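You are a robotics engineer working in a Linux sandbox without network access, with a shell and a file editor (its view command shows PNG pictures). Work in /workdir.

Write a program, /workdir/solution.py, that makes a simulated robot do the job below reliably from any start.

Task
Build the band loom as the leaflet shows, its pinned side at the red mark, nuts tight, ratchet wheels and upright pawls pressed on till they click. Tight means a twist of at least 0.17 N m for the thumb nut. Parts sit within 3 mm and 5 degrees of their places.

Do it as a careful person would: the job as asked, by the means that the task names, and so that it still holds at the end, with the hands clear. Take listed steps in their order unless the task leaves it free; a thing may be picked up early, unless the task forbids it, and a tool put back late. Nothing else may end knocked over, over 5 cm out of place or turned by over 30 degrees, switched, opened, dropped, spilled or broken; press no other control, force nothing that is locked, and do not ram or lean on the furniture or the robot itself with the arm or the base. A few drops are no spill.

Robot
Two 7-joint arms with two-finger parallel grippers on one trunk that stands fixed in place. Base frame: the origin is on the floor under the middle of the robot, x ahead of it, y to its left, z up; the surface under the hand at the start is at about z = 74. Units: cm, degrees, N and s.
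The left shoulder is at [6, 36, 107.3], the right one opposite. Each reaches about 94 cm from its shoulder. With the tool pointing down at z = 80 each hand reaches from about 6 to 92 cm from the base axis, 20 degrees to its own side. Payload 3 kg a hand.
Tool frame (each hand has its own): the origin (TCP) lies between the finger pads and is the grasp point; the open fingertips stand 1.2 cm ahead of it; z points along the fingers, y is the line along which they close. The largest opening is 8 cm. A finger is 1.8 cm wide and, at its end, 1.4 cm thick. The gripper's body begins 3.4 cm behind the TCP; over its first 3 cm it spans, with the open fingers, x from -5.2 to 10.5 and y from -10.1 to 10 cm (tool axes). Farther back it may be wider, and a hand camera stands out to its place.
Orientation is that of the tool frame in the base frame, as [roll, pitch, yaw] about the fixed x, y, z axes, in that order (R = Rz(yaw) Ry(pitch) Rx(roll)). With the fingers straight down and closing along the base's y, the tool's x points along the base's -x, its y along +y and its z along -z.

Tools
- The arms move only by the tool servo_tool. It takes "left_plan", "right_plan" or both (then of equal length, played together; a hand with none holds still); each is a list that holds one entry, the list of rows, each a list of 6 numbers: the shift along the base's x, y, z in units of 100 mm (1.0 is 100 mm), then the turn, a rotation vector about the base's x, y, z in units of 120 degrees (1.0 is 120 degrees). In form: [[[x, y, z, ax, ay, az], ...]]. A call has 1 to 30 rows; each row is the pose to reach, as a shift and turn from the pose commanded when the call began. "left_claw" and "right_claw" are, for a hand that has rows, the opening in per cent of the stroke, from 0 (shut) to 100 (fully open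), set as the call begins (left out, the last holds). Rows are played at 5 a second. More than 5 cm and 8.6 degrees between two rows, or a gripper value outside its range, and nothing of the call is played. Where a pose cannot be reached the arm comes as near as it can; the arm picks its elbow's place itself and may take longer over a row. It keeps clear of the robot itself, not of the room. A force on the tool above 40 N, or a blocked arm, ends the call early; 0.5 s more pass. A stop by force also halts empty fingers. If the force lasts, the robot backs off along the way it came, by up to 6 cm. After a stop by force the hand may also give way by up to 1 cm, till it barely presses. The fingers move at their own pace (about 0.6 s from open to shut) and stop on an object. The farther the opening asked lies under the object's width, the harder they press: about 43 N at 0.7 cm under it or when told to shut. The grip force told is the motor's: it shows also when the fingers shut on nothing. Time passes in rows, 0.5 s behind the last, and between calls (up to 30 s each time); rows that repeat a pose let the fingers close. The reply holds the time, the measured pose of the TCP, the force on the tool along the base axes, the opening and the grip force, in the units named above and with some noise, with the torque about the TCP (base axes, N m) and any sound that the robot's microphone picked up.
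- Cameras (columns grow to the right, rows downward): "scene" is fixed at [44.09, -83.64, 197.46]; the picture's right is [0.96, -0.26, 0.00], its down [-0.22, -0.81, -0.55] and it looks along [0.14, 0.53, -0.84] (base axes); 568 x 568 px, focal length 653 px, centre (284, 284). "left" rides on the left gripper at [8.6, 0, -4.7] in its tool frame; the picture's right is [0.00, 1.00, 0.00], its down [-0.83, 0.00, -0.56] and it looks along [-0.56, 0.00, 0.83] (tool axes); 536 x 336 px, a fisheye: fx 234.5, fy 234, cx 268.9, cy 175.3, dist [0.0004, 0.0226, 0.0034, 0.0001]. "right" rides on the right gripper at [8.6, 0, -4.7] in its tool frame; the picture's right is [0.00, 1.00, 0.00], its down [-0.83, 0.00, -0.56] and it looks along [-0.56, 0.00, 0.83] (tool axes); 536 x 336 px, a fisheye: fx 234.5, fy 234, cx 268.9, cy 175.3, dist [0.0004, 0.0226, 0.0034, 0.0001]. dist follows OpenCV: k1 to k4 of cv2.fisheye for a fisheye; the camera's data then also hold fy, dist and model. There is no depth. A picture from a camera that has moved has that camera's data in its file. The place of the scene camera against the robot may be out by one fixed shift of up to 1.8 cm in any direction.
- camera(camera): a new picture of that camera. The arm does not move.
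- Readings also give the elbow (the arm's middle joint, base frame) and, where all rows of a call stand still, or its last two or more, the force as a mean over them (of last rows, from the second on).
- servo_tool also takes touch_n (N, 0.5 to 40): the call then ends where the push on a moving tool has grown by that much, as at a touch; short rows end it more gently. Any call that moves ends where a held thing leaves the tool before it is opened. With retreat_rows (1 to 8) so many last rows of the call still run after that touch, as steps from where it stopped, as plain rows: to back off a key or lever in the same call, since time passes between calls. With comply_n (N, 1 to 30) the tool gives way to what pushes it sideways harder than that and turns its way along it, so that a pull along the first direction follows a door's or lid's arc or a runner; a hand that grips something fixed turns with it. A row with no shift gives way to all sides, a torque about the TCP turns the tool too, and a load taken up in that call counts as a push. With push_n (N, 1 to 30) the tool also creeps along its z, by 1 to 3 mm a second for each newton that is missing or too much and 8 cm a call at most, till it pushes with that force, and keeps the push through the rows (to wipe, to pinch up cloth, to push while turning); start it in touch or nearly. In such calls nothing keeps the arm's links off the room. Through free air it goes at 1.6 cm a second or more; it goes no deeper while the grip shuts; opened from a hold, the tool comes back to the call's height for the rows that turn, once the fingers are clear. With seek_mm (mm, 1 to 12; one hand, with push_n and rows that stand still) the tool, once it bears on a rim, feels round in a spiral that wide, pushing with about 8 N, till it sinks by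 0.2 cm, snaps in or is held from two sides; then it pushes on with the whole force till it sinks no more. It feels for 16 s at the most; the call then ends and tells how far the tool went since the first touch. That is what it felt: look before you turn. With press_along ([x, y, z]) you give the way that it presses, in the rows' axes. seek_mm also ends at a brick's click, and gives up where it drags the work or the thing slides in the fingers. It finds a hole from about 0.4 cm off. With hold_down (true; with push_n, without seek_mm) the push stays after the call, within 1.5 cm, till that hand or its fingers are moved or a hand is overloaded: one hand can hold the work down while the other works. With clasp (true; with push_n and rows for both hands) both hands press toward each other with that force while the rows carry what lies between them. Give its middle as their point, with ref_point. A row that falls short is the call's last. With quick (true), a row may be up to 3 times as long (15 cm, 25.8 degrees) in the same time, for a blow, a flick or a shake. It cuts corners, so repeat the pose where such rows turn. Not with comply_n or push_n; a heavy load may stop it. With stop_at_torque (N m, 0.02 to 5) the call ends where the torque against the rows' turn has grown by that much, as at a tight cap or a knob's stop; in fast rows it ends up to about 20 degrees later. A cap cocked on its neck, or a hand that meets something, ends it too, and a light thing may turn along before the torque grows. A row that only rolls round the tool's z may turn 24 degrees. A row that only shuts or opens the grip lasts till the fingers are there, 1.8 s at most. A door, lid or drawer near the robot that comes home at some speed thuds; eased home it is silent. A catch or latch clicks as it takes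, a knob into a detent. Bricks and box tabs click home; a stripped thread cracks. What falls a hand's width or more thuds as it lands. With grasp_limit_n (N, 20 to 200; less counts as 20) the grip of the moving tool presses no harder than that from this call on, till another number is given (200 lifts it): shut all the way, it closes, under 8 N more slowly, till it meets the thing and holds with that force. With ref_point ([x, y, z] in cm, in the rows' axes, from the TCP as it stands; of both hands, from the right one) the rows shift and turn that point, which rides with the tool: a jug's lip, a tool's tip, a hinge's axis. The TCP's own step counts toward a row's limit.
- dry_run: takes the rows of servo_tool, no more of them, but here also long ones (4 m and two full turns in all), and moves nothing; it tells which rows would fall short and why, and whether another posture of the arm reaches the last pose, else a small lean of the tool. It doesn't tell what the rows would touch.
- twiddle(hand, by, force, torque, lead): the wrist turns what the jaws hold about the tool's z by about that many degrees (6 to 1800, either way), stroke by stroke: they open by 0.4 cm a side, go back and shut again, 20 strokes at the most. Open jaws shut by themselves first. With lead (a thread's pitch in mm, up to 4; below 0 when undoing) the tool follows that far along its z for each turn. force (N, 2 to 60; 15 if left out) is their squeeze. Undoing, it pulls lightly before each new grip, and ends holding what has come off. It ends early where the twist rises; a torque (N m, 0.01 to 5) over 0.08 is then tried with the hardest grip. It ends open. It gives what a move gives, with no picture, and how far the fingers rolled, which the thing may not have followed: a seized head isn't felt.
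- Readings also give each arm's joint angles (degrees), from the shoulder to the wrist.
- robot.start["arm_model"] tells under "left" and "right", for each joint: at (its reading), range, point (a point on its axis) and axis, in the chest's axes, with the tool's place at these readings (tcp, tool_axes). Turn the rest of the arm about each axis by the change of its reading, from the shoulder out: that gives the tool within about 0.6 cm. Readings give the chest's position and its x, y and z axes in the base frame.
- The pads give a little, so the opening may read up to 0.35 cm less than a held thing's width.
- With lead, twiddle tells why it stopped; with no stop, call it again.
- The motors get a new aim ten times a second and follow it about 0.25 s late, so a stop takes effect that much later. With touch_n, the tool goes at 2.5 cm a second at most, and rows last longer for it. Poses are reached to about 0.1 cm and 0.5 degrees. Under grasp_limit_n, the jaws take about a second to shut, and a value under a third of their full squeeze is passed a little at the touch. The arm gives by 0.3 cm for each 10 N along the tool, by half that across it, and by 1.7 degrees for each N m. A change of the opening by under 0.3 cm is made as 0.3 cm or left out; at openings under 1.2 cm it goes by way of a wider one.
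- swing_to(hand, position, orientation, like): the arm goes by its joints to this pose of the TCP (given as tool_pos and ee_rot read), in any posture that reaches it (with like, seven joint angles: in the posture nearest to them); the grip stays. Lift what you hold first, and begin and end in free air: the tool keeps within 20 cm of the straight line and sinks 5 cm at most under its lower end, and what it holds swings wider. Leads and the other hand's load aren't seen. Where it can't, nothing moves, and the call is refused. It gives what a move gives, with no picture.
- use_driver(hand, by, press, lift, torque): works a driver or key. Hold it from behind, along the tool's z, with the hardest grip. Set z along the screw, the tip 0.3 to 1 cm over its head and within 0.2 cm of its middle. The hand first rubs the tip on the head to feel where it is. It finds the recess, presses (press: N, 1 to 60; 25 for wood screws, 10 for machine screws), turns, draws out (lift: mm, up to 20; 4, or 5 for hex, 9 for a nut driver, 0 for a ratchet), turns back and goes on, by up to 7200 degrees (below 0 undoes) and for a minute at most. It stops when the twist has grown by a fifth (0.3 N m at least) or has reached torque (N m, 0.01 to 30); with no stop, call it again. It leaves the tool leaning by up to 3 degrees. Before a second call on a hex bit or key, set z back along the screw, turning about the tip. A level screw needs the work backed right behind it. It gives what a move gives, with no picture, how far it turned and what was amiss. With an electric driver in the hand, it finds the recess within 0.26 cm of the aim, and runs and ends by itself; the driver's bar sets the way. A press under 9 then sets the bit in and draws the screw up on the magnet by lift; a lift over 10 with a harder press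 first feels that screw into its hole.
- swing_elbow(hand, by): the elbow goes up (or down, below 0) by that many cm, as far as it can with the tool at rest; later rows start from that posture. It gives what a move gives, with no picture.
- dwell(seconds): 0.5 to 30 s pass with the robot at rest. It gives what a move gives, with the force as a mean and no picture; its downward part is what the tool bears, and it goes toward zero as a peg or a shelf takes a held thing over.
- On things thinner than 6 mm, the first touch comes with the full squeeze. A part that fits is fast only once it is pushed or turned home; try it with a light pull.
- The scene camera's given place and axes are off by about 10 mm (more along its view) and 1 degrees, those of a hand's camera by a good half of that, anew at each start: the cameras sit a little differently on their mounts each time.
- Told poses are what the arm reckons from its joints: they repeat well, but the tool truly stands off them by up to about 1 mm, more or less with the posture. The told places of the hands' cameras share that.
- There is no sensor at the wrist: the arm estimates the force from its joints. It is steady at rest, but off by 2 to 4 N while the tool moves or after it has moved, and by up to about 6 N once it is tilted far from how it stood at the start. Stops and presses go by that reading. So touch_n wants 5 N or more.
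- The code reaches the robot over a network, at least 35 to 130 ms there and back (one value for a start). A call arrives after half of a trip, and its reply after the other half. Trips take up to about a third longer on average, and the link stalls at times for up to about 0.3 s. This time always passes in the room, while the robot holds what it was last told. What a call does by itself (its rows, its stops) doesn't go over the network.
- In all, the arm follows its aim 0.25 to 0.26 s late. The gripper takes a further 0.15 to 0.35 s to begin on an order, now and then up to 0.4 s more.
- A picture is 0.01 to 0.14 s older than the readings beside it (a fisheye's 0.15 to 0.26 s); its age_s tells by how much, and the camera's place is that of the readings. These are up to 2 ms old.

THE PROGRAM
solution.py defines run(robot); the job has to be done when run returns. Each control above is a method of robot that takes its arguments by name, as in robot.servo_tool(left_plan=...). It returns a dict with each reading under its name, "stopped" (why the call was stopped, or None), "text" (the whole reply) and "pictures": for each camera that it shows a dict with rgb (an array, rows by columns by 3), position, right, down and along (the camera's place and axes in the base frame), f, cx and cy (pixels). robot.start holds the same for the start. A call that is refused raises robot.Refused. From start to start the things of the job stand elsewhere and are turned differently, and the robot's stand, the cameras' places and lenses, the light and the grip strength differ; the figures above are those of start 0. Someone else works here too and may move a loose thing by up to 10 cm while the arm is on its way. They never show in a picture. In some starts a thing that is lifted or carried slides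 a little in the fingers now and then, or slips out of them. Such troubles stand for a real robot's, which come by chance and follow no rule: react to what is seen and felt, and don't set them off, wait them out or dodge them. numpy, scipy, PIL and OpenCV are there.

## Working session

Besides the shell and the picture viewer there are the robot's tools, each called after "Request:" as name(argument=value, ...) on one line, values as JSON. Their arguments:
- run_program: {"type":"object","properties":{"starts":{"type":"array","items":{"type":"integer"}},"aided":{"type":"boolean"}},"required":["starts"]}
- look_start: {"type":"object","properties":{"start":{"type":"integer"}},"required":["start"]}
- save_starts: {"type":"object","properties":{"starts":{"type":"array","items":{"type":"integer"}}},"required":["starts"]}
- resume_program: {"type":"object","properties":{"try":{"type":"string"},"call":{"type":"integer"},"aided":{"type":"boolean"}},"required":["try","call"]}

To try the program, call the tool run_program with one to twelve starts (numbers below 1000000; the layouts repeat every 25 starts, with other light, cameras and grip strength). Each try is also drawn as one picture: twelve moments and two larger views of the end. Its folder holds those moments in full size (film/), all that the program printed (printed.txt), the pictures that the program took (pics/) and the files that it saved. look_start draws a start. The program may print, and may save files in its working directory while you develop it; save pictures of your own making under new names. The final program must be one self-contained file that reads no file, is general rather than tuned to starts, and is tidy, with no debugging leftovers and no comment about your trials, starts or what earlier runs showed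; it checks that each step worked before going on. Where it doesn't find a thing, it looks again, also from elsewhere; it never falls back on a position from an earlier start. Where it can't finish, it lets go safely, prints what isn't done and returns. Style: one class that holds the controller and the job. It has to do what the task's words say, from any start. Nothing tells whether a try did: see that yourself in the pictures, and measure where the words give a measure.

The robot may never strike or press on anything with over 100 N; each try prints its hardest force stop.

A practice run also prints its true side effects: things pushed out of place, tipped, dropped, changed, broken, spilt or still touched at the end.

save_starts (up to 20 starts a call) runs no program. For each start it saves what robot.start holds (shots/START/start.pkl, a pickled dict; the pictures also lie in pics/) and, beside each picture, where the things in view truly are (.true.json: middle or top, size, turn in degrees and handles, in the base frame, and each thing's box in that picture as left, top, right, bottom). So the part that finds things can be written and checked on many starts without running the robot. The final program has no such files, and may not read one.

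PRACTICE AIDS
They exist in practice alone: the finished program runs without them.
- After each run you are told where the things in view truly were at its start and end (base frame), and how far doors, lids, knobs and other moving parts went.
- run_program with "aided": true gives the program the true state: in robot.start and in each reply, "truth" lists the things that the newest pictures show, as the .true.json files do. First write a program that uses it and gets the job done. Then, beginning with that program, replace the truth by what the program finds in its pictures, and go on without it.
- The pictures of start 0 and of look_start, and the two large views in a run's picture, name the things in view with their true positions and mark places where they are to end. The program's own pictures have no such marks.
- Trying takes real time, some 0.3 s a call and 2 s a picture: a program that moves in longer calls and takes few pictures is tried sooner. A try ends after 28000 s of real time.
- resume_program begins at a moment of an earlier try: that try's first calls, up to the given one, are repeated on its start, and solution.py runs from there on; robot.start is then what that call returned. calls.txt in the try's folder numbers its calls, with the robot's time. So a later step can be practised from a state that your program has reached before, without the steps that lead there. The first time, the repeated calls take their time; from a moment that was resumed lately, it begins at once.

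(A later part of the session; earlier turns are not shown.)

View /workdir/v/a.png

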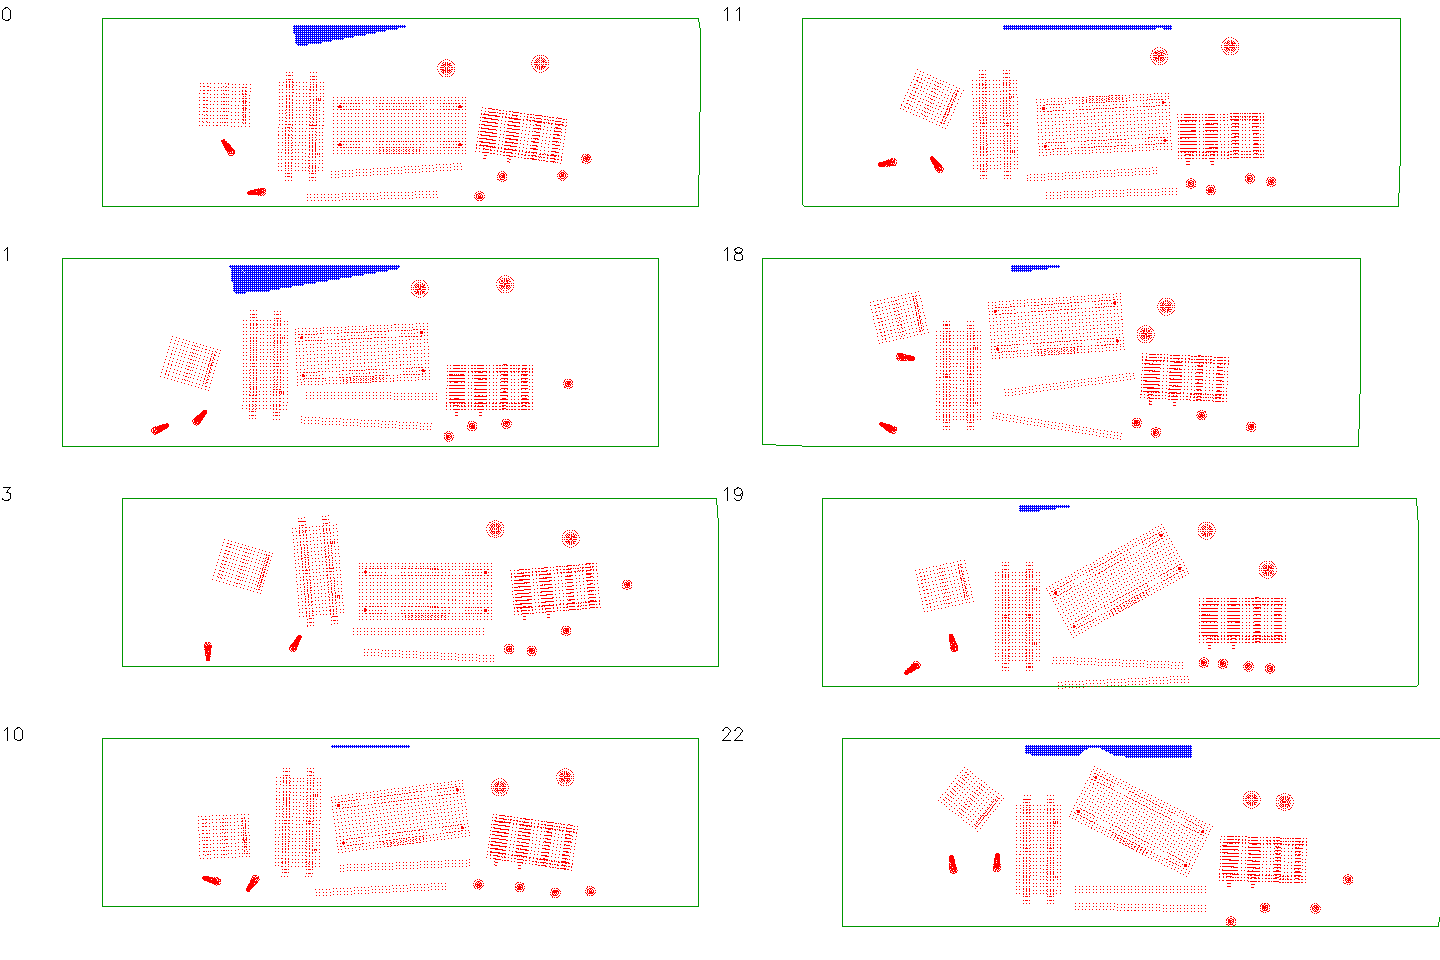

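```bash
cd /workdir && ls && wc -l src/*.py && cat src/h_builder.py
```

```text
ba.py
data.py
dev.py
dev_tail.py
e1.py
e2.py
e3.py
e4.py
e5.py
ed.py
fake.py
geo.py
he0.pkl
ik.py
m1.pkl
m2.pkl
mk.py
mont.py
mount0.pkl
old
ortho.py
pics
rect.py
runs
s1.py
s2.py
scan.py
scenes.pkl
shots
solution.py
src
start0
t1.py
t10.py
t11.py
t12.py
t13.py
t14.py
t15.py
t16.py
t17.py
t18.py
t19.py
t2.py
t20.py
t21.py
t22.py
t23.py
t24.py
t25.py
t26.py
t27.py
t28.py
t29.py
t3.py
t4.py
t5.py
t6.py
t7.py
t8.py
t9.py
tab.py
v
xlib.py
   87 src/a_geometry.py
  251 src/b_shapes.py
   52 src/c_camera.py
  164 src/d_fit.py
  159 src/e_find.py
   49 src/f_arms.py
  261 src/g_plan.py
  540 src/h_builder.py
 1563 total

# ---------------------------------------------------------------- the job

# Pairs of lookouts for the two hands: x, y, yaw and lean.
LOOKOUTS = (((57, 50, 0, 0), (57, -22, 0, 0)), ((57, 14, 0, 0), (57, -60, 0, 0)),
            ((72, 8, -180, -18), (74, -52, 180, -18)), ((74, 44, -180, -18), (72, -18, 180, -18)))
PARKING = {"left": pointing_down((48, 47, 105)), "right": pointing_down((48, -47, 105))}
# Where a hand ends up when it swings from pointing down to pointing ahead, and the joint angles for both.
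AHEAD = {"left": pointing_down((54, 8, 104), 180, -90), "right": pointing_down((54, -8, 104), 180, -90)}
DOWN_POSTURE, AHEAD_POSTURE = [-6, -18, -6, 140, -3, 58, -10], [45, 5, 0, 145, -130, 68, -18]
WHOLE_TABLE = (48, 99, -76, 70)
# How far off a thing that stands on the table may be, and how far to search for it.
FLAT, ROUGH = (1, 1, 0.05, 0.1, 0.1, 3), (0.4, 0.4, 0.01, 0.01, 0.01, 2)
# The same for a part in the fingers, in the tool's axes: where it was taken, and after it has slid.
SNUG, SNUG_ROUGH = (0.08, 0.03, 0.05, 0.1, 0.2, 0.2), (0.08, 0.02, 0.05, 0.01, 0.2, 0.1)
SLID, SLID_ROUGH = (0.3, 0.03, 0.3, 0.2, 3, 0.3), (0.25, 0.02, 0.25, 0.01, 2, 0.1)
HOVER = 4.5
# A nut slides on till this far over the rail; then its thread's pitch, a stroke's angle and the twist to reach (N m).
THREAD, PITCH, STROKE, TIGHT = 0.6, 0.1, 280, 0.25


class LoomBuilder:
    """Finds the parts, slides the base to the table's edge and seats the parts in the leaflet's order."""

    def __init__(self, robot):
        self.robot, self.readings = robot, robot.start
        self.aim = {hand: self.tool(hand) for hand in HANDS}
        self.told = {hand: inverse(self.tool(hand)) @ self.camera_pose(robot.start["pictures"][hand]) for hand in HANDS}
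        self.mount = {hand: Record(pose=self.told[hand]) for hand in HANDS}
        self.load = dict.fromkeys(HANDS)
        self.things, self.base, self.table = [], None, None

    # ------------------------------------------------------------ arms and cameras

    def tool(self, hand):
        pose = shift(*self.readings[hand + "_tool_pos"])
        pose[:3, :3] = Rotation.from_euler("xyz", self.readings[hand + "_ee_rot"], degrees=True).as_matrix()
        return pose

    def width(self, hand):
        return self.readings[hand + "_width"]

    @staticmethod
    def camera_pose(picture):
        pose = shift(*picture["position"])
        pose[:3, :3] = Rotation.from_matrix(np.array([picture[k] for k in ("right", "down", "along")]).T).as_matrix()
        return pose

    def note(self, readings):
        """Takes in a reply: held parts go with their hands."""
        self.readings = readings
        for hand, load in self.load.items():
            if load:
                load.part.pose = self.tool(hand) @ load.held

    def play(self, paths, rest=0, **options):
        """Leads hands through poses, and tells whether they came to the end unhindered."""
        count = max(map(len, paths.values())) + rest
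        paths = {hand: path + path[-1:] * (count - len(path)) for hand, path in paths.items()}
        done = 0
        while done < count:
            rows = {hand: np.array([gap(self.aim[hand], pose) for pose in path[done:done + 30]]) for hand, path in paths.items()}
            wide = np.flatnonzero(np.max([np.linalg.norm(r[:, 3:], axis=1) for r in rows.values()], axis=0) > 165)
            size = wide[0] if len(wide) else min(30, count - done)
            plans = {hand + "_plan": [(r[:size] / (10, 10, 10, 120, 120, 120)).tolist()] for hand, r in rows.items()}
            self.note(self.robot.servo_tool(**plans, **options))
            done += size
            stopped = self.readings["stopped"]
            for hand, path in paths.items():
                if not stopped and "push_n" not in options:
                    self.aim[hand] = path[done - 1]
                elif "touch_n" in options and "on the row's line" in stopped:
                    way = unit(gap(self.aim[hand], path[done - 1])[:3])
                    self.aim[hand] = moved(self.aim[hand], way * (gap(self.aim[hand], self.tool(hand))[:3] @ way))
                else:
                    self.aim[hand] = self.tool(hand)
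            for hand in paths:
                if self.load[hand] and "(%s hand): the held thing left" % hand in (stopped or ""):
                    self.lose(hand)
            if stopped:
                return False
        return True

    def lose(self, hand):
        """Notes that a part has slipped from the fingers: it is back in its rack, or else on the table below."""
        load, self.load[hand] = self.load[hand], None
        part, (x, y) = load.part, load.part.pose[:2, 3]
        if load.rack and np.linalg.norm(load.origin[:2, 3] - (x, y)) < 0.5:
            part.pose, part.rack = load.origin, load.rack
        else:
            part.pose = lying(x, y, heading(part.pose), TABLE + REST[part.kind])
        raise RuntimeError("the %s slipped from the fingers" % part.kind)

    def go(self, hand, goal, pace=3.0, rest=0, **options):
        return self.play({hand: stretch_of(hand, self.aim[hand], goal, pace)}, rest, **options)

    def set_fingers(self, width, *hands):
        self.play({hand: [self.aim[hand]] for hand in hands}, **{hand + "_claw": 12.5 * width for hand in hands})

    def travel(self, hand, goal, width=None):
        """Takes a hand over the things to a pose."""
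        load = self.load[hand] and self.load[hand].part
        path = route(hand, self.aim[hand], goal, width or self.width(hand), self.things, load)
        options = {} if width is None else {hand + "_claw": 12.5 * width}
        if not self.play({hand: path}, rest=2, **options):
            raise RuntimeError("the %s hand was stopped on its way: %s" % (hand, self.readings["stopped"]))

    def park(self, hand):
        if np.linalg.norm(gap(self.aim[hand], PARKING[hand])) > 5:
            self.travel(hand, PARKING[hand])

    def swing(self, hand, goal, posture):
        """Goes by the joints to a pose with the fingers pointing ahead or down."""
        angles = [180, -90, 0] if goal[0, 2] > 0.5 else [180, 0, 180]
        self.note(self.robot.swing_to(hand=hand, position=goal[:3, 3].tolist(), orientation=angles, like=posture))
        self.aim[hand] = self.tool(hand)

    def line_up(self, hand, goal, way):
        """Brings the held part exactly to a pose. It always arrives along the same way, since the joints stick a little."""
        load, aim = self.load[hand], goal
        for _ in range(4):
            tool = aim @ inverse(load.held)
            self.play({hand: stretch_of(hand, self.aim[hand], moved(tool, -0.8 * way), 2.0) + [moved(tool, -0.4 * way), tool]}, rest=2)
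            miss = gap(load.part.pose, goal)
            ends = miss[:3] + np.cross(np.radians(miss[3:]), (load.part.shape.skin * (1, 1, 0)) @ goal[:3, :3].T)
            if np.linalg.norm(np.cross(ends, way), axis=1).max() < 0.05 and np.linalg.norm(miss[3:]) < 0.5 and abs(miss[:3] @ way) < 0.15:
                break
            aim = moved(aim, 0.8 * miss)

    def look(self, hand):
        """A view from a hand's camera. A picture is older than its pose, so it waits till the arm has stopped creeping."""
        for _ in range(3):
            before = self.tool(hand)
            self.note(self.robot.dwell(seconds=0.5))
            if (np.abs(gap(before, self.tool(hand))) < (0.08,) * 3 + (0.15,) * 3).all():
                break
        picture = self.robot.camera(camera=hand)["pictures"][hand]
        shades = [Record(shape=finger_shade(round(self.width(hand), 1)), pose=self.tool(hand)),
                  Record(shape=hand_shape(round(self.width(OTHER[hand]), 1)), pose=self.tool(OTHER[hand]))]
        return Record(rgb=picture["rgb"], image=picture["rgb"].astype(np.float32), dist=np.array(picture["dist"]),
                      focus=np.array([picture["f"], picture["fy"]]), centre=np.array([picture["cx"], picture["cy"]]),
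                      tool=self.camera_pose(picture) @ inverse(self.told[hand]), mount=self.mount[hand], shades=shades)

    # ------------------------------------------------------------ knowing where things are

    def group(self, thing):
        """The things that move together with one, the carrier first."""
        carrier = thing.rack or thing
        return [carrier] + [other for other in self.things if other.rack is carrier]

    def look_round(self):
        """Views of the whole table from above."""
        views = []
        self.play({hand: stretch_of(hand, self.aim[hand], within_reach(hand, moved(self.aim[hand], (105 - self.aim[hand][2, 3]) * UP)))
                   for hand in HANDS})
        for spots in LOOKOUTS:
            goals = {hand: pointing_down((x, y, 105), yaw, lean) for hand, (x, y, yaw, lean) in zip(HANDS, spots)}
            self.play({hand: stretch_of(hand, self.aim[hand], goals[hand]) for hand in HANDS}, rest=2)
            views += [self.look(hand) for hand in HANDS]
        return views

    def find(self, views, kind):
        """Adds the likeliest new thing of a kind, with what stands in it, and gives that group."""
        first = new_thing(kind, lying(0, 0, 0))
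        group = [first] + [new_thing(inside, first.pose @ offset, first) for inside, offset in RACKED.get(kind, ())]
        put_at(group, likeliest(views, self.things, group, WHOLE_TABLE)[1])
        self.things += group
        return group

    def survey(self):
        """Finds the table and all things on it, and how the hands' cameras truly sit."""
        views, mounts = self.look_round(), list(self.mount.values())
        for mount in mounts:
            mount.table = table_colour([view for view in views if view.mount is mount])
        large = [self.find(views, kind) for kind in ("base", "panel rack", "board rack", "cradle")]
        for mount in mounts:
            fit([view for view in views if view.mount is mount], self.things, large[:1], FLAT, (0.3, 0.3, 0.01, 0.01, 0.01, 0.7), [mount])
        for group in large[1:]:
            fit(views, self.things, [group], FLAT, ROUGH)
        fit(views, self.things, large, FLAT, None, mounts)
        for kind in ["rail", "wheel", "pawl"] * 2 + ["nut"] * 4:
            fit(views, self.things, [self.find(views, kind)], FLAT, ROUGH)
        fit(views, self.things, [[thing] for thing in self.things], FLAT, None, mounts)
        pinned, plain = large[1][1:]
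        if pins_seen(views, self.things, plain) > pins_seen(views, self.things, pinned):
            pinned.pose, plain.pose = plain.pose, pinned.pose
        self.base, self.table = large[0][0], table_plan(views, self.things)

    def refit(self, views, thing):
        """Corrects the place of a standing thing, and tells whether it is about where it was thought to be."""
        group, before = self.group(thing), (thing.rack or thing).pose
        phases = (0, 7.5, -7.5) if group[0].kind == "wheel" else (0,)
        found = best_fit(views, self.things, group, [before @ turn(z=phase) for phase in phases], FLAT, ROUGH)
        if found.share > 0.5 and colour_share(views, self.things, thing)[0] > 0.3:
            return True
        put_at(group, before)
        return False

    def refit_loom(self, views):
        """Corrects the place of the loom by its base and side panels, since the other parts have play."""
        firm = [thing for thing in self.group(self.base) if thing.kind in ("base", "pinned", "plain")]
        others = [Record(pose=self.base.pose)] + [thing for thing in self.group(self.base) if thing.kind not in ("base", "pinned", "plain")]
        found = fit(views, self.things, [firm], (0.3, 0.3, 0.04, 0.04, 0.04, 0.7), (0.25, 0.25, 0.01, 0.01, 0.01, 0.6))[0]
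        put_at(others, self.base.pose)
        if found.share < 0.4:
            raise RuntimeError("the loom is not where it was")

    def find_again(self, hand, thing, moved_away=True):
        """Looks for a thing that is not where it was: round its old place from three sides, then all over the table."""
        group, views = self.group(thing), []
        others = [other for other in self.things if all(other is not member for member in group)]
        (x, y), reach = group[0].pose[:2, 3], 13 + np.linalg.norm(group[0].shape.high[:2])
        for side in (0, 60, -60, None):
            if side is None:
                views, box = self.look_round(), WHOLE_TABLE
            else:
                self.travel(hand, within_reach(hand, pointing_down((x, y, 99), bearing(hand, (x, y)) + side) @ shift(x=6)))
                views, box = views + [self.look(hand)], (x - reach, x + reach, y - reach, y + reach)
            if not moved_away and self.refit(views, thing):
                return
            put_at(group, likeliest(views, others, group, box)[1])
            if self.refit(views, thing):
                return
        raise RuntimeError("the %s cannot be found" % thing.kind)

    def refit_load(self, hand, views):
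        """Corrects where the held part sits in the fingers, in which it may have slid or tilted."""
        load, tool = self.load[hand], self.tool(hand)
        group = [Record(shape=hand_shape(0.0), pose=tool), load.part]
        snug, pose = fit(views, self.things, [group], SNUG, SNUG_ROUGH)[0], group[0].pose
        starts = [tool @ shift(x, 0, z) @ turn(y=tilt) for x, z in ((0, 0), (0, 0.6), (0.6, 0), (-0.6, 0)) for tilt in (0, 5, -5)]
        if best_fit(views, self.things, group, starts[:1 if snug.share > 0.7 else None], SLID, SLID_ROUGH).share < snug.share + 0.08:
            put_at(group, pose)
        load.held = inverse(tool) @ load.part.pose

    # ------------------------------------------------------------ taking and leaving

    def grasp(self, hand, part, take):
        """Shuts a hand on a part. Tells whether it has it."""
        width, views = WIDTH[part.kind], []
        for aside in (9.0, 0.0) if part.kind == "rail" and part.rack is None else (0.0,):
            spot = part.pose @ take @ shift(aside, 0, -HOVER)
            self.travel(hand, clear_above(hand, spot, width + GAPE, self.things) if aside else spot, width + GAPE)
            views.append(self.look(hand))
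        if not self.refit(views, part):
            self.find_again(hand, part)
            return False
        tool = part.pose @ take
        self.go(hand, tool @ shift(z=-HOVER + 0.5))
        if self.go(hand, tool, 0.5, touch_n=9):
            self.set_fingers(0, hand)
            if -0.45 < self.width(hand) - width < 0.25:
                return True
            self.set_fingers(width + GAPE, hand)
        self.go(hand, tool @ shift(z=-HOVER))
        return False

    def pick(self, part, plan):
        """Takes a part and lifts it out of what it stands in. Tells whether that worked."""
        hand = plan.hand
        self.park(OTHER[hand])
        if not self.grasp(hand, part, plan.take):
            return False
        off = gap(inverse(plan.take), inverse(self.tool(hand)) @ part.pose) * (1, 0, 1, 0, 1, 0)
        self.load[hand] = Record(part=part, held=moved(inverse(plan.leave), off), origin=part.pose, rack=part.rack)
        part.rack = None
        self.go(hand, moved(self.aim[hand], 2.5 * UP), 0.8)
        return True

    def let_go(self, hand, back=HOVER):
        """Opens the fingers a little and draws them off the part."""
        self.load[hand] = None
        self.set_fingers(self.width(hand) + GAPE + 0.1, hand)
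        self.go(hand, self.aim[hand] @ shift(z=-back), 1.5, rest=2)

    def set_down(self, hand, goal):
        """Stands the held part on the table."""
        load = self.load[hand]
        self.travel(hand, moved(goal, 1.5 * UP) @ inverse(load.held))
        self.refit_load(hand, [self.look(hand)])
        self.go(hand, moved(goal, 0.5 * UP) @ inverse(load.held))
        self.go(hand, moved(goal, -0.1 * UP) @ inverse(load.held), 0.2, touch_n=6)
        self.let_go(hand)
        load.part.pose = goal

    def fetch(self, parts, goals, hands=HANDS):
        """Takes one of some parts in a grip that serves at one of some goals, by way of a rest on the table
        if need be. Gives the plan of that carry."""
        for _ in range(6):
            near = np.array([self.base.pose[0, 3] + 8, self.base.pose[1, 3] / 2])
            plans = [(plan_carry(part, goals, self.things, free_places(part, self.things, self.table, near), hands), part) for part in parts]
            plan, part = min(plans, key=lambda pair: pair[0].cost if pair[0] else np.inf)
            if plan is None:
                break
            if self.pick(part, plan):
                if any(plan.goal is goal for goal in goals):
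                    return plan
                self.set_down(plan.hand, plan.goal)
        raise RuntimeError("no %s could be taken" % parts[0].kind)

    # ------------------------------------------------------------ the building site

    def slide_base(self, path):
        """Draws the base along the first part of a path, with each hand on a stud."""
        leg, grips_ = plan_slide(path, [thing for thing in self.things if thing is not self.base])
        if not leg:
            raise RuntimeError("the base cannot be drawn to the table's edge")
        for hand in HANDS:
            self.park(hand)
        for hand in HANDS:
            self.travel(hand, self.base.pose @ grips_[hand] @ shift(z=-HOVER), 2.5)
        if not self.refit([self.look(hand) for hand in HANDS], self.base):
            self.park("left")
            return self.find_again("right", self.base)
        self.play({hand: stretch_of(hand, self.aim[hand], self.base.pose @ grips_[hand], 0.8) for hand in HANDS}, touch_n=9)
        self.set_fingers(0, *HANDS)
        leg = slide_of(self.base.pose, leg[1]) + leg[2:]
        self.play({hand: [pose @ grips_[hand] for pose in leg] for hand in HANDS}, rest=1)
        self.base.pose = min(leg, key=lambda pose: sum(np.abs(gap(pose @ grips_[hand], self.tool(hand))).sum() for hand in HANDS))
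        self.set_fingers(2.5, *HANDS)
        self.play({hand: stretch_of(hand, self.aim[hand], self.aim[hand] @ shift(z=-HOVER), 1.5) for hand in HANDS}, rest=2)
        if not self.refit([self.look(hand) for hand in HANDS], self.base):
            self.park("left")
            self.find_again("right", self.base)

    def prepare_site(self):
        """Brings the base to the table's edge, red mark to the front, where both hands can work all round it."""
        for _ in range(12):
            path = plan_site(self.base, self.things, self.table)
            if (np.abs(gap(self.base.pose, path[-1])) < (0.6, 2.5, 9, 9, 9, 2)).all():
                return
            loose = [thing for thing in self.things if thing.kind in WIDTH and thing.rack is None]
            in_way = [thing for thing in loose if min(footprint_room(self.base, pose, cloud([thing])) for pose in path) < 2.9]
            if not in_way:
                self.slide_base(path)
                continue
            thing, ghosts = in_way[0], [new_thing("base", pose) for pose in path[::-3]]
            places = free_places(thing, self.things + ghosts, self.table, (68, 70) if thing.kind == "rail" else thing.pose[:2, 3], 4.5)
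            plan = self.fetch([thing], list(islice(places, 10)))
            self.set_down(plan.hand, plan.goal)
        raise RuntimeError("the base does not come to the table's edge")

    # ------------------------------------------------------------ seating parts

    def hover(self, hand, seat):
        """Brings the held part before its seat."""
        load = self.load[hand]
        goal = self.base.pose @ seat @ shift(z=ENTRY[load.part.kind] + 1.0) @ inverse(load.held)
        if np.linalg.norm(gap(self.aim[hand], goal)[:3]) > 3:
            self.travel(hand, goal)

    def sight(self, hand, seat):
        """Brings the held part before its seat and measures where both are. From there a rail hides its studs,
        so with a rail the loom is measured from high over its middle."""
        load = self.load[hand]
        if load.part.kind == "rail":
            self.travel(hand, within_reach(hand, self.base.pose @ shift(z=20) @ inverse(load.held)))
        else:
            self.hover(hand, seat)
        views = [self.look(hand)]
        self.refit_load(hand, views)
        self.refit_loom(views)
        if load.part.kind == "rail":
            self.hover(hand, seat)
            self.refit_load(hand, [self.look(hand)])

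    def insert(self, hand, seat, force=8):
        """Leads the held part into its seat, feeling round for it if need be. Tells whether it went home."""
        load = self.load[hand]
        entry, short = ENTRY[load.part.kind], THREAD if load.part.kind == "nut" else 0.0
        for spiral in (3, 4, 6):
            self.sight(hand, seat)
            goal = self.base.pose @ seat
            way = -goal[:3, 2]
            self.line_up(hand, goal @ shift(z=entry + 0.4), way)
            start = self.aim[hand]
            self.go(hand, moved(start, way * (entry - short + 0.55)), 0.25, touch_n=7)
            if (inverse(goal) @ load.part.pose)[2, 3] > short + 0.3 or force > 8:
                holder = self.tool(OTHER[hand])
                self.play({hand: [self.aim[hand]] * 3}, seek_mm=spiral, push_n=force, press_along=way.tolist())
                given = gap(holder, self.tool(OTHER[hand]))[:3] * (1, 1, 0)
                put_at(self.group(self.base), moved(self.base.pose, given))
                self.aim[OTHER[hand]] = moved(self.aim[OTHER[hand]], given)
            if (inverse(self.base.pose @ seat) @ load.part.pose)[2, 3] < short + 0.3:
                return True
            self.go(hand, moved(start, -0.6 * way), 1.0, rest=2)
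        return False

    def loose(self, kind):
        return [thing for thing in self.things if thing.kind == kind and thing.rack is not self.base]

    def lower_in(self, kind, seat):
        """Takes a part and lowers it into its seat. Gives the hand, which still holds it."""
        hand = self.fetch(self.loose(kind), [self.base.pose @ seat]).hand
        if not self.insert(hand, seat):
            raise RuntimeError("the %s did not go in" % kind)
        return hand

    def seated(self, hand, seat):
        """Notes that the held part is now in its seat."""
        part, self.load[hand] = self.load[hand].part, None
        part.rack, part.pose = self.base, self.base.pose @ seat
        return part

    def misfit(self, views, part):
        """How a seated part is seen to stand off its seat, and what share of its edges was found."""
        seat = inverse(self.base.pose) @ part.pose
        self.refit_loom(views)
        found = fit(views, self.things, [[part]], (0.15, 0.15, 0.15, 2, 2, 3), (0.1, 0.1, 0.1, 0.5, 0.5, 2))[0]
        off, part.pose = gap(np.eye(4), inverse(self.base.pose @ seat) @ part.pose), self.base.pose @ seat
        return off, found.share

    def set_in(self, kind, seat):
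        hand = self.lower_in(kind, seat)
        part = self.seated(hand, seat)
        self.let_go(hand)
        self.misfit([self.look(hand)], part)

    # ------------------------------------------------------------ nuts

    def turn_nut(self, hand, centre, strokes):
        """Turns a nut clockwise, in strokes as long as the wrist allows, and stops early if it resists."""
        def rolls(first, last):
            return [pointing_down((*centre[:2], TABLE + RAIL_TOP + 1.6), bearing(hand, centre) + angle)
                    for angle in np.linspace(first, last, int(abs(last - first) / 23) + 2)]

        high = SPIN_RANGE[hand][1] - 20
        for _ in range(strokes):
            self.set_fingers(WIDTH["nut"] + GAPE, hand)
            self.play({hand: rolls(spin(hand, self.aim[hand]), high)}, rest=1)
            self.set_fingers(0, hand)
            if abs(self.width(hand) - WIDTH["nut"]) > 0.3:
                raise RuntimeError("a nut came off its stud")
            if not self.play({hand: rolls(high, high - STROKE)}, stop_at_torque=0.3):
                break

    def start_nut(self, kind, seat):
        """Puts a nut on its stud and runs it nearly down. Tightened alone, it would lever the rail up."""
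        hand = self.lower_in(kind, seat)
        centre = self.load[hand].part.pose[:3, 3]
        self.seated(hand, seat)
        self.turn_nut(hand, centre, int((THREAD - 0.13) / PITCH * 360 / STROKE))
        self.let_go(hand)

    def tighten_nut(self, kind, seat):
        """Turns a nut on till the wrist feels the twist asked for."""
        centre = (self.base.pose @ seat)[:3, 3]
        nut = min((thing for thing in self.things if thing.kind == kind), key=lambda thing: np.linalg.norm(thing.pose[:3, 3] - centre))
        hand = min(HANDS, key=lambda side: np.linalg.norm(centre - SHOULDER[side]))
        self.park(OTHER[hand])
        tool = pointing_down(centre + 1.7 * UP, bearing(hand, centre) + np.mean(SPIN_RANGE[hand]))
        if not self.grasp(hand, nut, inverse(nut.pose) @ tool):
            raise RuntimeError("a nut could not be taken to tighten it")
        for _ in range(4):
            self.turn_nut(hand, nut.pose[:3, 3], 4)
            self.set_fingers(WIDTH["nut"] + GAPE, hand)
            self.note(self.robot.twiddle(hand=hand, by=45, force=50, torque=TIGHT))
            self.aim[hand] = self.tool(hand)
            if "torque asked" in (self.readings["stopped"] or ""):
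                return self.let_go(hand)
        raise RuntimeError("a nut does not come tight")

    # ------------------------------------------------------------ wheels and pawls

    def press_on(self, kind, seat):
        """One hand presses a part on from the front, while the other holds the loom by the rail behind it."""
        rail = max((thing for thing in self.things if thing.kind == "rail"), key=lambda thing: thing.pose[0, 3])
        backing = plan_backing(rail, self.base.pose @ seat, self.things)
        hand = self.fetch(self.loose(kind), [self.base.pose @ seat], [OTHER[holder] for holder in backing]).hand
        holder = OTHER[hand]
        self.park(hand)
        self.swing(hand, AHEAD[hand], AHEAD_POSTURE)
        self.hover(hand, seat)
        if not self.grasp(holder, rail, backing[holder]):
            raise RuntimeError("the loom could not be held")
        if not self.insert(hand, seat, 30):
            raise RuntimeError("the %s did not go on" % kind)
        part = self.seated(hand, seat)
        self.let_go(hand, 3.0)
        self.let_go(holder)
        self.misfit([self.look(side) for side in HANDS], part)
        self.park(holder)
        self.travel(hand, AHEAD[hand])
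        self.swing(hand, PARKING[hand], DOWN_POSTURE)

    # ------------------------------------------------------------ the whole job

    def put_away(self, hand):
        """Stands the held part on a free place of the table."""
        part, hold = self.load[hand].part, inverse(self.load[hand].held)
        points = cloud([thing for thing in self.things if thing is not part])
        for rest in free_places(part, self.things, self.table, self.base.pose[:2, 3] + (15, 0), 3.5):
            for _, likeness in likenesses(part.kind):
                if hold_cost(hand, part, rest @ likeness, hold, points) < 2.5:
                    self.set_down(hand, rest @ likeness)
                    part.pose = rest
                    return
        raise RuntimeError("there is no place for the %s" % part.kind)

    def clear_hands(self):
        """Empties the hands and takes them out of the way, from wherever they are."""
        for hand in HANDS:
            if not self.load[hand] and self.aim[hand][2, 3] < 95:
                self.let_go(hand)
        for hand in sorted(HANDS, key=lambda side: (self.aim[side][2, 2] > -0.5, bool(self.load[side]))):
            if self.aim[hand][2, 2] > -0.5:
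                self.travel(hand, AHEAD[hand])
                self.swing(hand, PARKING[hand], DOWN_POSTURE)
            if self.load[hand]:
                self.put_away(hand)
            self.park(hand)

    def attempt(self, action, *arguments):
        """Does one step. After a mishap it clears the hands, looks at the loom and tries again. Tells whether it is done."""
        for tries_left in (4, 3, 2, 1, 0):
            try:
                if tries_left < 4:
                    self.clear_hands()
                    self.find_again("right", self.base, moved_away=False)
                action(*arguments)
                return True
            except (RuntimeError, self.robot.Refused) as mishap:
                print("Mishap: %s." % mishap)
        return False

    def build(self):
        self.survey()
        left = list(STEPS)
        if self.attempt(self.prepare_site):
            while left and self.attempt(self.assemble, *left[0]):
                left.pop(0)
        self.clear_hands()
        print("Not done: %s." % ", ".join("%s %s" % step[:2] for step in left) if left else "The loom is built.")

    def assemble(self, action, kind, seat):
        {"set in": self.set_in, "start": self.start_nut, "tighten": self.tighten_nut, "press on": self.press_on}[action](kind, seat)


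def run(robot):
    LoomBuilder(robot).build()
```

```bash
cd /workdir && cat src/g_plan.py
```

```text
# ---------------------------------------------------------------- planning grips and paths

FACING = turn(x=90)
# The leaflet's steps: what is done, to which kind of part, and that part's seat in the loom's frame.
STEPS = ([("set in", "pinned", lying(0, -ROW, 0, SLAB)), ("set in", "plain", lying(0, ROW, 180, SLAB))]
         + [("set in", "board", shift(u, 0, SLAB)) for u in (BOARD_U, -BOARD_U)] + [("set in", "heddle", shift(0, 0, SLAB))]
         + [("set in", "roller", shift(u, 0, ROLLER_W)) for u in (-ROLLER_U, ROLLER_U)]
         + [("set in", "warp", shift(-BEAM_U, 0, BEAM_W)), ("set in", "cloth", shift(BEAM_U, 0, BEAM_W))]
         + [("set in", "rail", shift(0, v, PANEL_TOP)) for v in (ROW, -ROW)]
         + [(action, "nut", shift(u, v, RAIL_TOP)) for action in ("start", "tighten") for u, v in STUDS]
         + [("press on", "wheel", shift(u, -5.55, BEAM_W) @ FACING) for u in (-BEAM_U, BEAM_U)]
         + [("press on", "pawl", shift(u, -5.5, PIN_W) @ FACING @ turn(z=90)) for u in (-PIN_U, PIN_U)])
# For each kind: its width in the fingers, how far it goes into its seat, and its height when on the table.
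WIDTH = {"pinned": 1.5, "plain": 1.5, "board": 0.8, "heddle": 0.6, "roller": 1.4, "warp": 3.8, "cloth": 3.0,
         "rail": 1.5, "nut": 2.4, "wheel": 2.4, "pawl": 1.8}
ENTRY = {"pinned": 1.4, "plain": 1.4, "board": 8.5, "heddle": 8.5, "roller": 0.95, "warp": 1.3, "cloth": 1.3,
         "rail": 2.5, "nut": 1.3, "wheel": 1.4, "pawl": 1.1}
REST = {"pinned": 1.4, "plain": 1.4, "board": 0.0, "heddle": 0.0, "roller": 0.7, "warp": 1.9, "cloth": 1.5,
        "rail": 0.0, "nut": 0.0, "wheel": 0.0, "pawl": 0.0}
ROLLING = ("roller", "warp", "cloth")
GAPE = 1.1
FOREARM_SHAPE = make_shape([block(5.0, (-6, 13), 5.0, "arm", 1), block((-30, 0), (-6, 13), 4.5, "arm")], plain=(0, 1))


@lru_cache
def grips(kind):
    """The ways to hold a kind, each as a cost and the tool's pose in the kind's frame."""
    def over(point, yaws, leans, cost=0.0, floor=None):
        for yaw in yaws:
            for lean in leans:
                tips = 1.2 * np.cos(np.radians(lean)) + 0.9 * abs(np.sin(np.radians(lean)))
                height = point[2] if floor is None else floor + tips
                yield cost + abs(lean) / 10, pointing_down((point[0], point[1], height), yaw, lean)

    if kind in ("pinned", "plain"):
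        options = [over((u, 0, 7.3), (0, 180), (0, 7, 14, -7, -14, -25, -35), abs(u) / 2) for u in (0, 2, -2, 6.8, -6.8)]
    elif kind == "board":
        options = [over((0, 0, 4.9), (90, -90), (0, 8, -8)), over((0, -4.2, 4.6), (-90,), (-35, -45)),
                   over((0, -4.2, 4.6), (90,), (33, 40))]
    elif kind == "heddle":
        options = [over((0, 0, 14.3), (90, -90), (0, 8, 16, 24, -12, -24, -36))]
    elif kind in ROLLING:
        options = [over((0, v, max(0.3, 1.45 - REST[kind])), (90, -90), (0, 10, -10, -20, -30), abs(v) / 2) for v in (0, 1.2, -1.2)]
    elif kind == "rail":
        options = [over((u, 0, 0), (0, 180), (0, 8, -10, -20), abs(u) / 8, 0.3) for u in (0, 3, -3, 6.5, -6.5)]
    elif kind == "nut":
        options = [over((0, 0, 0), (0,), (0, 10, 20, -15, -30), 0, 0.25)]
    elif kind == "wheel":
        options = [over((0, 0, 0), (0,), (0, 10, 18, -15, -25), 0, 0.95), over((0.9, 0, 0), (0,), (-26, -30, -33, -36, -40), 1, 1.2)]
    else:
        options = [over((-0.5, 0, 0), (180, 0), (0, 10, 18, -15, -30), 0, 0.3)]
    return [option for group in options for option in group]


@lru_cache
def likenesses(kind):
    """The turns after which a kind is as it was, each with a cost, the cheapest first."""
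    rolls = (0, 12, -12, 22, -22, 32, -32, 42, -42) if kind in ROLLING else (0,)
    return [(abs(roll) / 20, turn(z=yaw) @ turn(y=roll)) for roll in rolls for yaw in np.arange(0, 360, PERIOD.get(kind, 360))]


def cloud(things):
    return np.vstack([carry(thing.pose, thing.shape.skin) for thing in things])


def room(shape, pose, points):
    """The distance from a shape to the nearest of some points, up to 3."""
    local = pose[:3, :3].T @ points.T - (pose[:3, 3] @ pose[:3, :3])[:, None]
    near = ((local > shape.low[:, None] - 3) & (local < shape.high[:, None] + 3)).all(0)
    return depth_in(shape, local[:, near].T).min(initial=3.0)


def hand_room(hand, tool, width, points):
    """The distance from a gripper and its forearm to the table and to some points."""
    shape, centre = hand_shape(round(width, 1)), wrist(hand, tool)[0]
    length, along = np.linalg.norm(centre), unit(centre)
    bend = (UPPER_ARM ** 2 - FOREARM ** 2 + length ** 2) / (2 * length)
    elbow = along * bend + unit(UP - along[2] * along) * np.sqrt(max(0.0, UPPER_ARM ** 2 - bend ** 2))
    back = unit(elbow - centre)
    side = unit(np.cross(UP, -back))
    back = back @ turn(*(12 * side))[:3, :3].T
    frame = shift(*(SHOULDER[hand] + centre))
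    frame[:3, :3] = np.array([-back, side, np.cross(side, back)]).T
    forearm = room(FOREARM_SHAPE, frame, points)
    return min(forearm, room(shape, tool, points), carry(tool, shape.skin)[:, 2].min() - TABLE)


def hold_cost(hand, part, pose, hold, points):
    """The cost of a hold on a part that is at a pose, or inf. The open hand has to come and go along its
    fingers, the shut one along the part's way into its seat."""
    tool, out, width = pose @ hold, pose[:3, 2], WIDTH[part.kind]
    level = out[2] < 0.5
    if level and (tool[2, 0] < 0.9 or tool[2, 2] > 0.02) or not level and not reaches(hand, tool, 0.5 * (pose[2, 3] > TABLE + 0.1)):
        return np.inf
    if part.kind == "nut" and pose[2, 3] > TABLE + 1 and tool[2, 2] > -0.999:
        return np.inf
    both, clear = np.vstack([points, carry(pose, part.shape.skin)]), 3.0
    for way, opening, obstacles in ((-tool[:3, 2], width + GAPE, both), (out, width, points)):
        for back in (0.0, 1.0, 2.5, 4.0):
            clear = min(clear, hand_room(hand, moved(tool, way * back), opening, obstacles) + 0.15 * min(back, 1))
            if clear < 0.12:
                return np.inf
    if level:
        return 10 * abs(tool[2, 1])
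    strain = max(0.0, np.linalg.norm(wrist(hand, tool)[0]) - STRETCH + 3) ** 2 / 4
    return strain + max(0.0, 1 - clear) + abs(spin(hand, tool) - np.mean(SPIN_RANGE[hand])) / 400


def holds(part, pose, points, choices):
    """For each choice of hand and grip that works on a part at a pose: its cost and the tool's pose in the part's frame."""
    found = {}
    for hand, number in choices:
        price, grip = grips(part.kind)[number]
        best = np.inf
        for cost, likeness in likenesses(part.kind):
            if cost < best:
                cost += hold_cost(hand, part, pose, likeness @ grip, points)
                if cost < best:
                    best, found[hand, number] = cost, (cost + price / 2, likeness @ grip)
    return found


def cheapest(taking, leaving, goal):
    """The best carry that is among both sets of holds, or None."""
    shared = [Record(hand=key[0], take=taking[key][1], leave=leaving[key][1], goal=goal, cost=taking[key][0] + leaving[key][0])
              for key in leaving if key in taking]
    return min(shared, key=lambda plan: plan.cost, default=None)


def plan_carry(part, goals, things, rests=(), hands=HANDS):
    """The next carry that brings a part toward the first of some goals that can be had, or None. If no single
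    grip serves at both ends, it goes to a rest where the part can be taken anew: in a grip that serves, if there
    is such a rest, else in that grip by the other hand."""
    points = cloud([thing for thing in things if thing is not part])
    choices = list(product(HANDS, range(len(grips(part.kind)))))
    taking, leaving = holds(part, part.pose, points, choices), {}
    for goal in goals:
        leaving = holds(part, goal, points, [choice for choice in (choices if rests else taking) if choice[0] in hands])
        plan = cheapest(taking, leaving, goal)
        if plan:
            return plan
    rests = list(rests) if taking and leaving else []
    serving = sorted(leaving, key=lambda choice: leaving[choice][0])[:6]
    for extra, wanted in ((10, serving), (20, [(OTHER[hand], number) for hand, number in serving])):
        relays = []
        for rest in rests:
            onward = [cost for cost, _ in holds(part, rest, points, wanted).values()]
            plan = onward and cheapest(taking, holds(part, rest, points, taking), rest)
            if plan:
                plan.cost += min(onward) + extra
                relays.append(plan)
            if len(relays) == 4:
                break
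        if relays:
            return min(relays, key=lambda plan: plan.cost)
    return None


def plan_backing(rail, goal, things):
    """For each hand that can hold the rail right behind a goal, the tool's pose in the rail's frame."""
    points, found = cloud([thing for thing in things if thing is not rail]), {}
    u = np.copysign(6.5, (inverse(rail.pose) @ goal)[0, 3])
    for hand in HANDS:
        tries = [pointing_down((u, 0, 1.55), yaw, lean) for yaw in (0, 180) for lean in (0, 8, -8)]
        costs = [hold_cost(hand, rail, rail.pose, hold, points) + 50 * (1 + hold[2, 2]) for hold in tries]
        if min(costs) < np.inf:
            found[hand] = tries[np.argmin(costs)]
    return found


def free_places(part, things, table, near, clear=2.2):
    """Poses in which a part can rest on the table, well clear of the things, the nearest to a point first."""
    others = cKDTree(np.vstack([cloud([thing for thing in things if thing is not part])[:, :2], table.clutter]))
    spots = level_grid((45, 86, -75, 75), TABLE + REST[part.kind], 3.0).reshape(-1, 3)
    for x, y, z in sorted(spots, key=lambda spot: np.linalg.norm(spot[:2] - near)):
        for yaw in np.arange(0, PERIOD.get(part.kind, 360), 45 if part.kind == "board" else 90):
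            pose = lying(x, y, yaw, z)
            corners = carry(pose, [(a[0], b[1], 0) for a in (part.shape.low, part.shape.high) for b in (part.shape.low, part.shape.high)])
            if (min(cv2.pointPolygonTest(table.outline, tuple(corner[:2]), True) for corner in corners) > 2.0
                    and others.query(carry(pose, part.shape.skin)[:, :2], distance_upper_bound=6)[0].min() > clear):
                yield pose


def clear_above(hand, tool, width, things):
    """A pose drawn within reach and raised till the hand is clear of the things."""
    points, tool = cloud(things), within_reach(hand, tool)
    while tool[2, 3] < 105 and hand_room(hand, tool, width, points) < 1.5:
        tool = within_reach(hand, moved(tool, UP))
    return tool


def route(hand, start, goal, width, things, load=None):
    """Poses that lead a hand and its load from start to goal, over the things at the lowest safe level.
    The last stretch down is slow."""
    points = cloud([thing for thing in things if thing is not load])
    held = load and inverse(start) @ load.pose

    def safe(tool):
        return hand_room(hand, tool, width, points) > 1.3 and (load is None or room(load.shape, tool @ held, points) > 1.5)

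    for level in np.arange(min(start[2, 3], goal[2, 3], 110), 112, 2.0):
        first, last = (within_reach(hand, moved(pose, UP * max(0.0, level - pose[2, 3]))) for pose in (start, goal))
        if all(safe(within_reach(hand, tool)) for tool in [first] + stretch_of(hand, first, last, 1.5, 6.0)):
            break
    pace, near = 3.5 if load else 4.5, within_reach(hand, moved(goal, UP * np.clip(last[2, 3] - goal[2, 3], 0, 4)))
    path = stretch_of(hand, start, first, pace) + [first] if first[2, 3] > start[2, 3] + 0.1 else []
    path += [within_reach(hand, tool) for tool in stretch_of(hand, first, last, pace)] + [last]
    descent = stretch_of(hand, last, near, 2.5) + stretch_of(hand, near, goal, 1.0)
    if min(hand_room(hand, tool, width, points) for tool in descent) < -0.2:
        raise RuntimeError("the %s hand has no room where it is to go" % hand)
    return path + descent


def footprint_room(base, pose, points):
    return room(base.shape, pose, points * (1, 1, 0) + (0, 0, TABLE + 1))


def slide_of(start, end):
    """Poses in which the base slides over the table from start to end."""
    step = gap(start, end)
    count = int(max(1, np.ceil(np.linalg.norm(step[:3]) + abs(step[5]) / 4)))
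    return [moved(start, step * share) for share in np.arange(count + 1) / count]


def plan_site(base, things, table):
    """The path of the base to the table's edge, between the racks. It turns its red mark to the front on the
    way, at a place where its feet stay on the table."""
    racks, y = cloud([thing for thing in things if thing.kind in RACKED]), base.pose[1, 3]
    edge = max(min(x for x in np.arange(40, 70, 0.25) if cv2.pointPolygonTest(table.outline, (x, y + side), False) >= 0)
               for side in (-16, 16))
    askew = np.radians(min(abs(wrap(heading(base.pose) + 90)), 68))
    pivot = edge + 7.3 * np.cos(askew) + 16 * np.sin(askew)
    paths = []
    for aside in sorted(np.arange(-6.0, 6.5), key=lambda aside: abs(y + aside)):
        marks = [base.pose, lying(pivot, y + aside, heading(base.pose)), lying(pivot, y + aside, -90), lying(edge + 7.3, y + aside, -90)]
        paths.append([base.pose] + [pose for start, end in zip(marks, marks[1:]) for pose in slide_of(start, end)[1:]])
    return max(paths, key=lambda path: min(2.0, *(footprint_room(base, pose, racks) for pose in path[::-2])))


def plan_slide(path, things):
    """The longest first part of a path along which two hands can lead the base by its studs, and their holds."""
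    points, found = cloud(things), {hand: [] for hand in HANDS}
    marks = sorted({*range(0, len(path), 3), len(path) - 1})
    for hand, (u, v), lean, yaw in product(HANDS, STUDS, (0, 15, 30), range(0, 360, 30)):
        hold, tools = pointing_down((u, v, STUD_TOP - 2.0), yaw, lean), []
        for tool in (path[mark] @ hold for mark in marks):
            if not reaches(hand, tool, 1.0) or hand_room(hand, tool, 2.5, points) < 1 or tools and abs(spin(hand, tool) - spin(hand, tools[-1])) > 90:
                break
            tools.append(tool)
        if tools:
            cost = lean + max(np.linalg.norm(wrist(hand, tool)[0]) + abs(spin(hand, tool)) / 20 for tool in tools)
            found[hand].append(Record(cost=cost, u=u, hold=hold, y=np.array([tool[1, 3] for tool in tools])))
    options = [(0, 0.0, None)]
    for left, right in product(found["left"], found["right"]):
        count = min(len(left.y), len(right.y))
        count = int(np.cumprod(left.y[:count] > right.y[:count] - 3).sum())
        if left.u != right.u and count > 1:
            options.append((marks[count - 1] + 1, -left.cost - right.cost, {"left": left.hold, "right": right.hold}))
    length, _, pair = max(options, key=lambda option: option[:2])
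    return path[:length], pair
```

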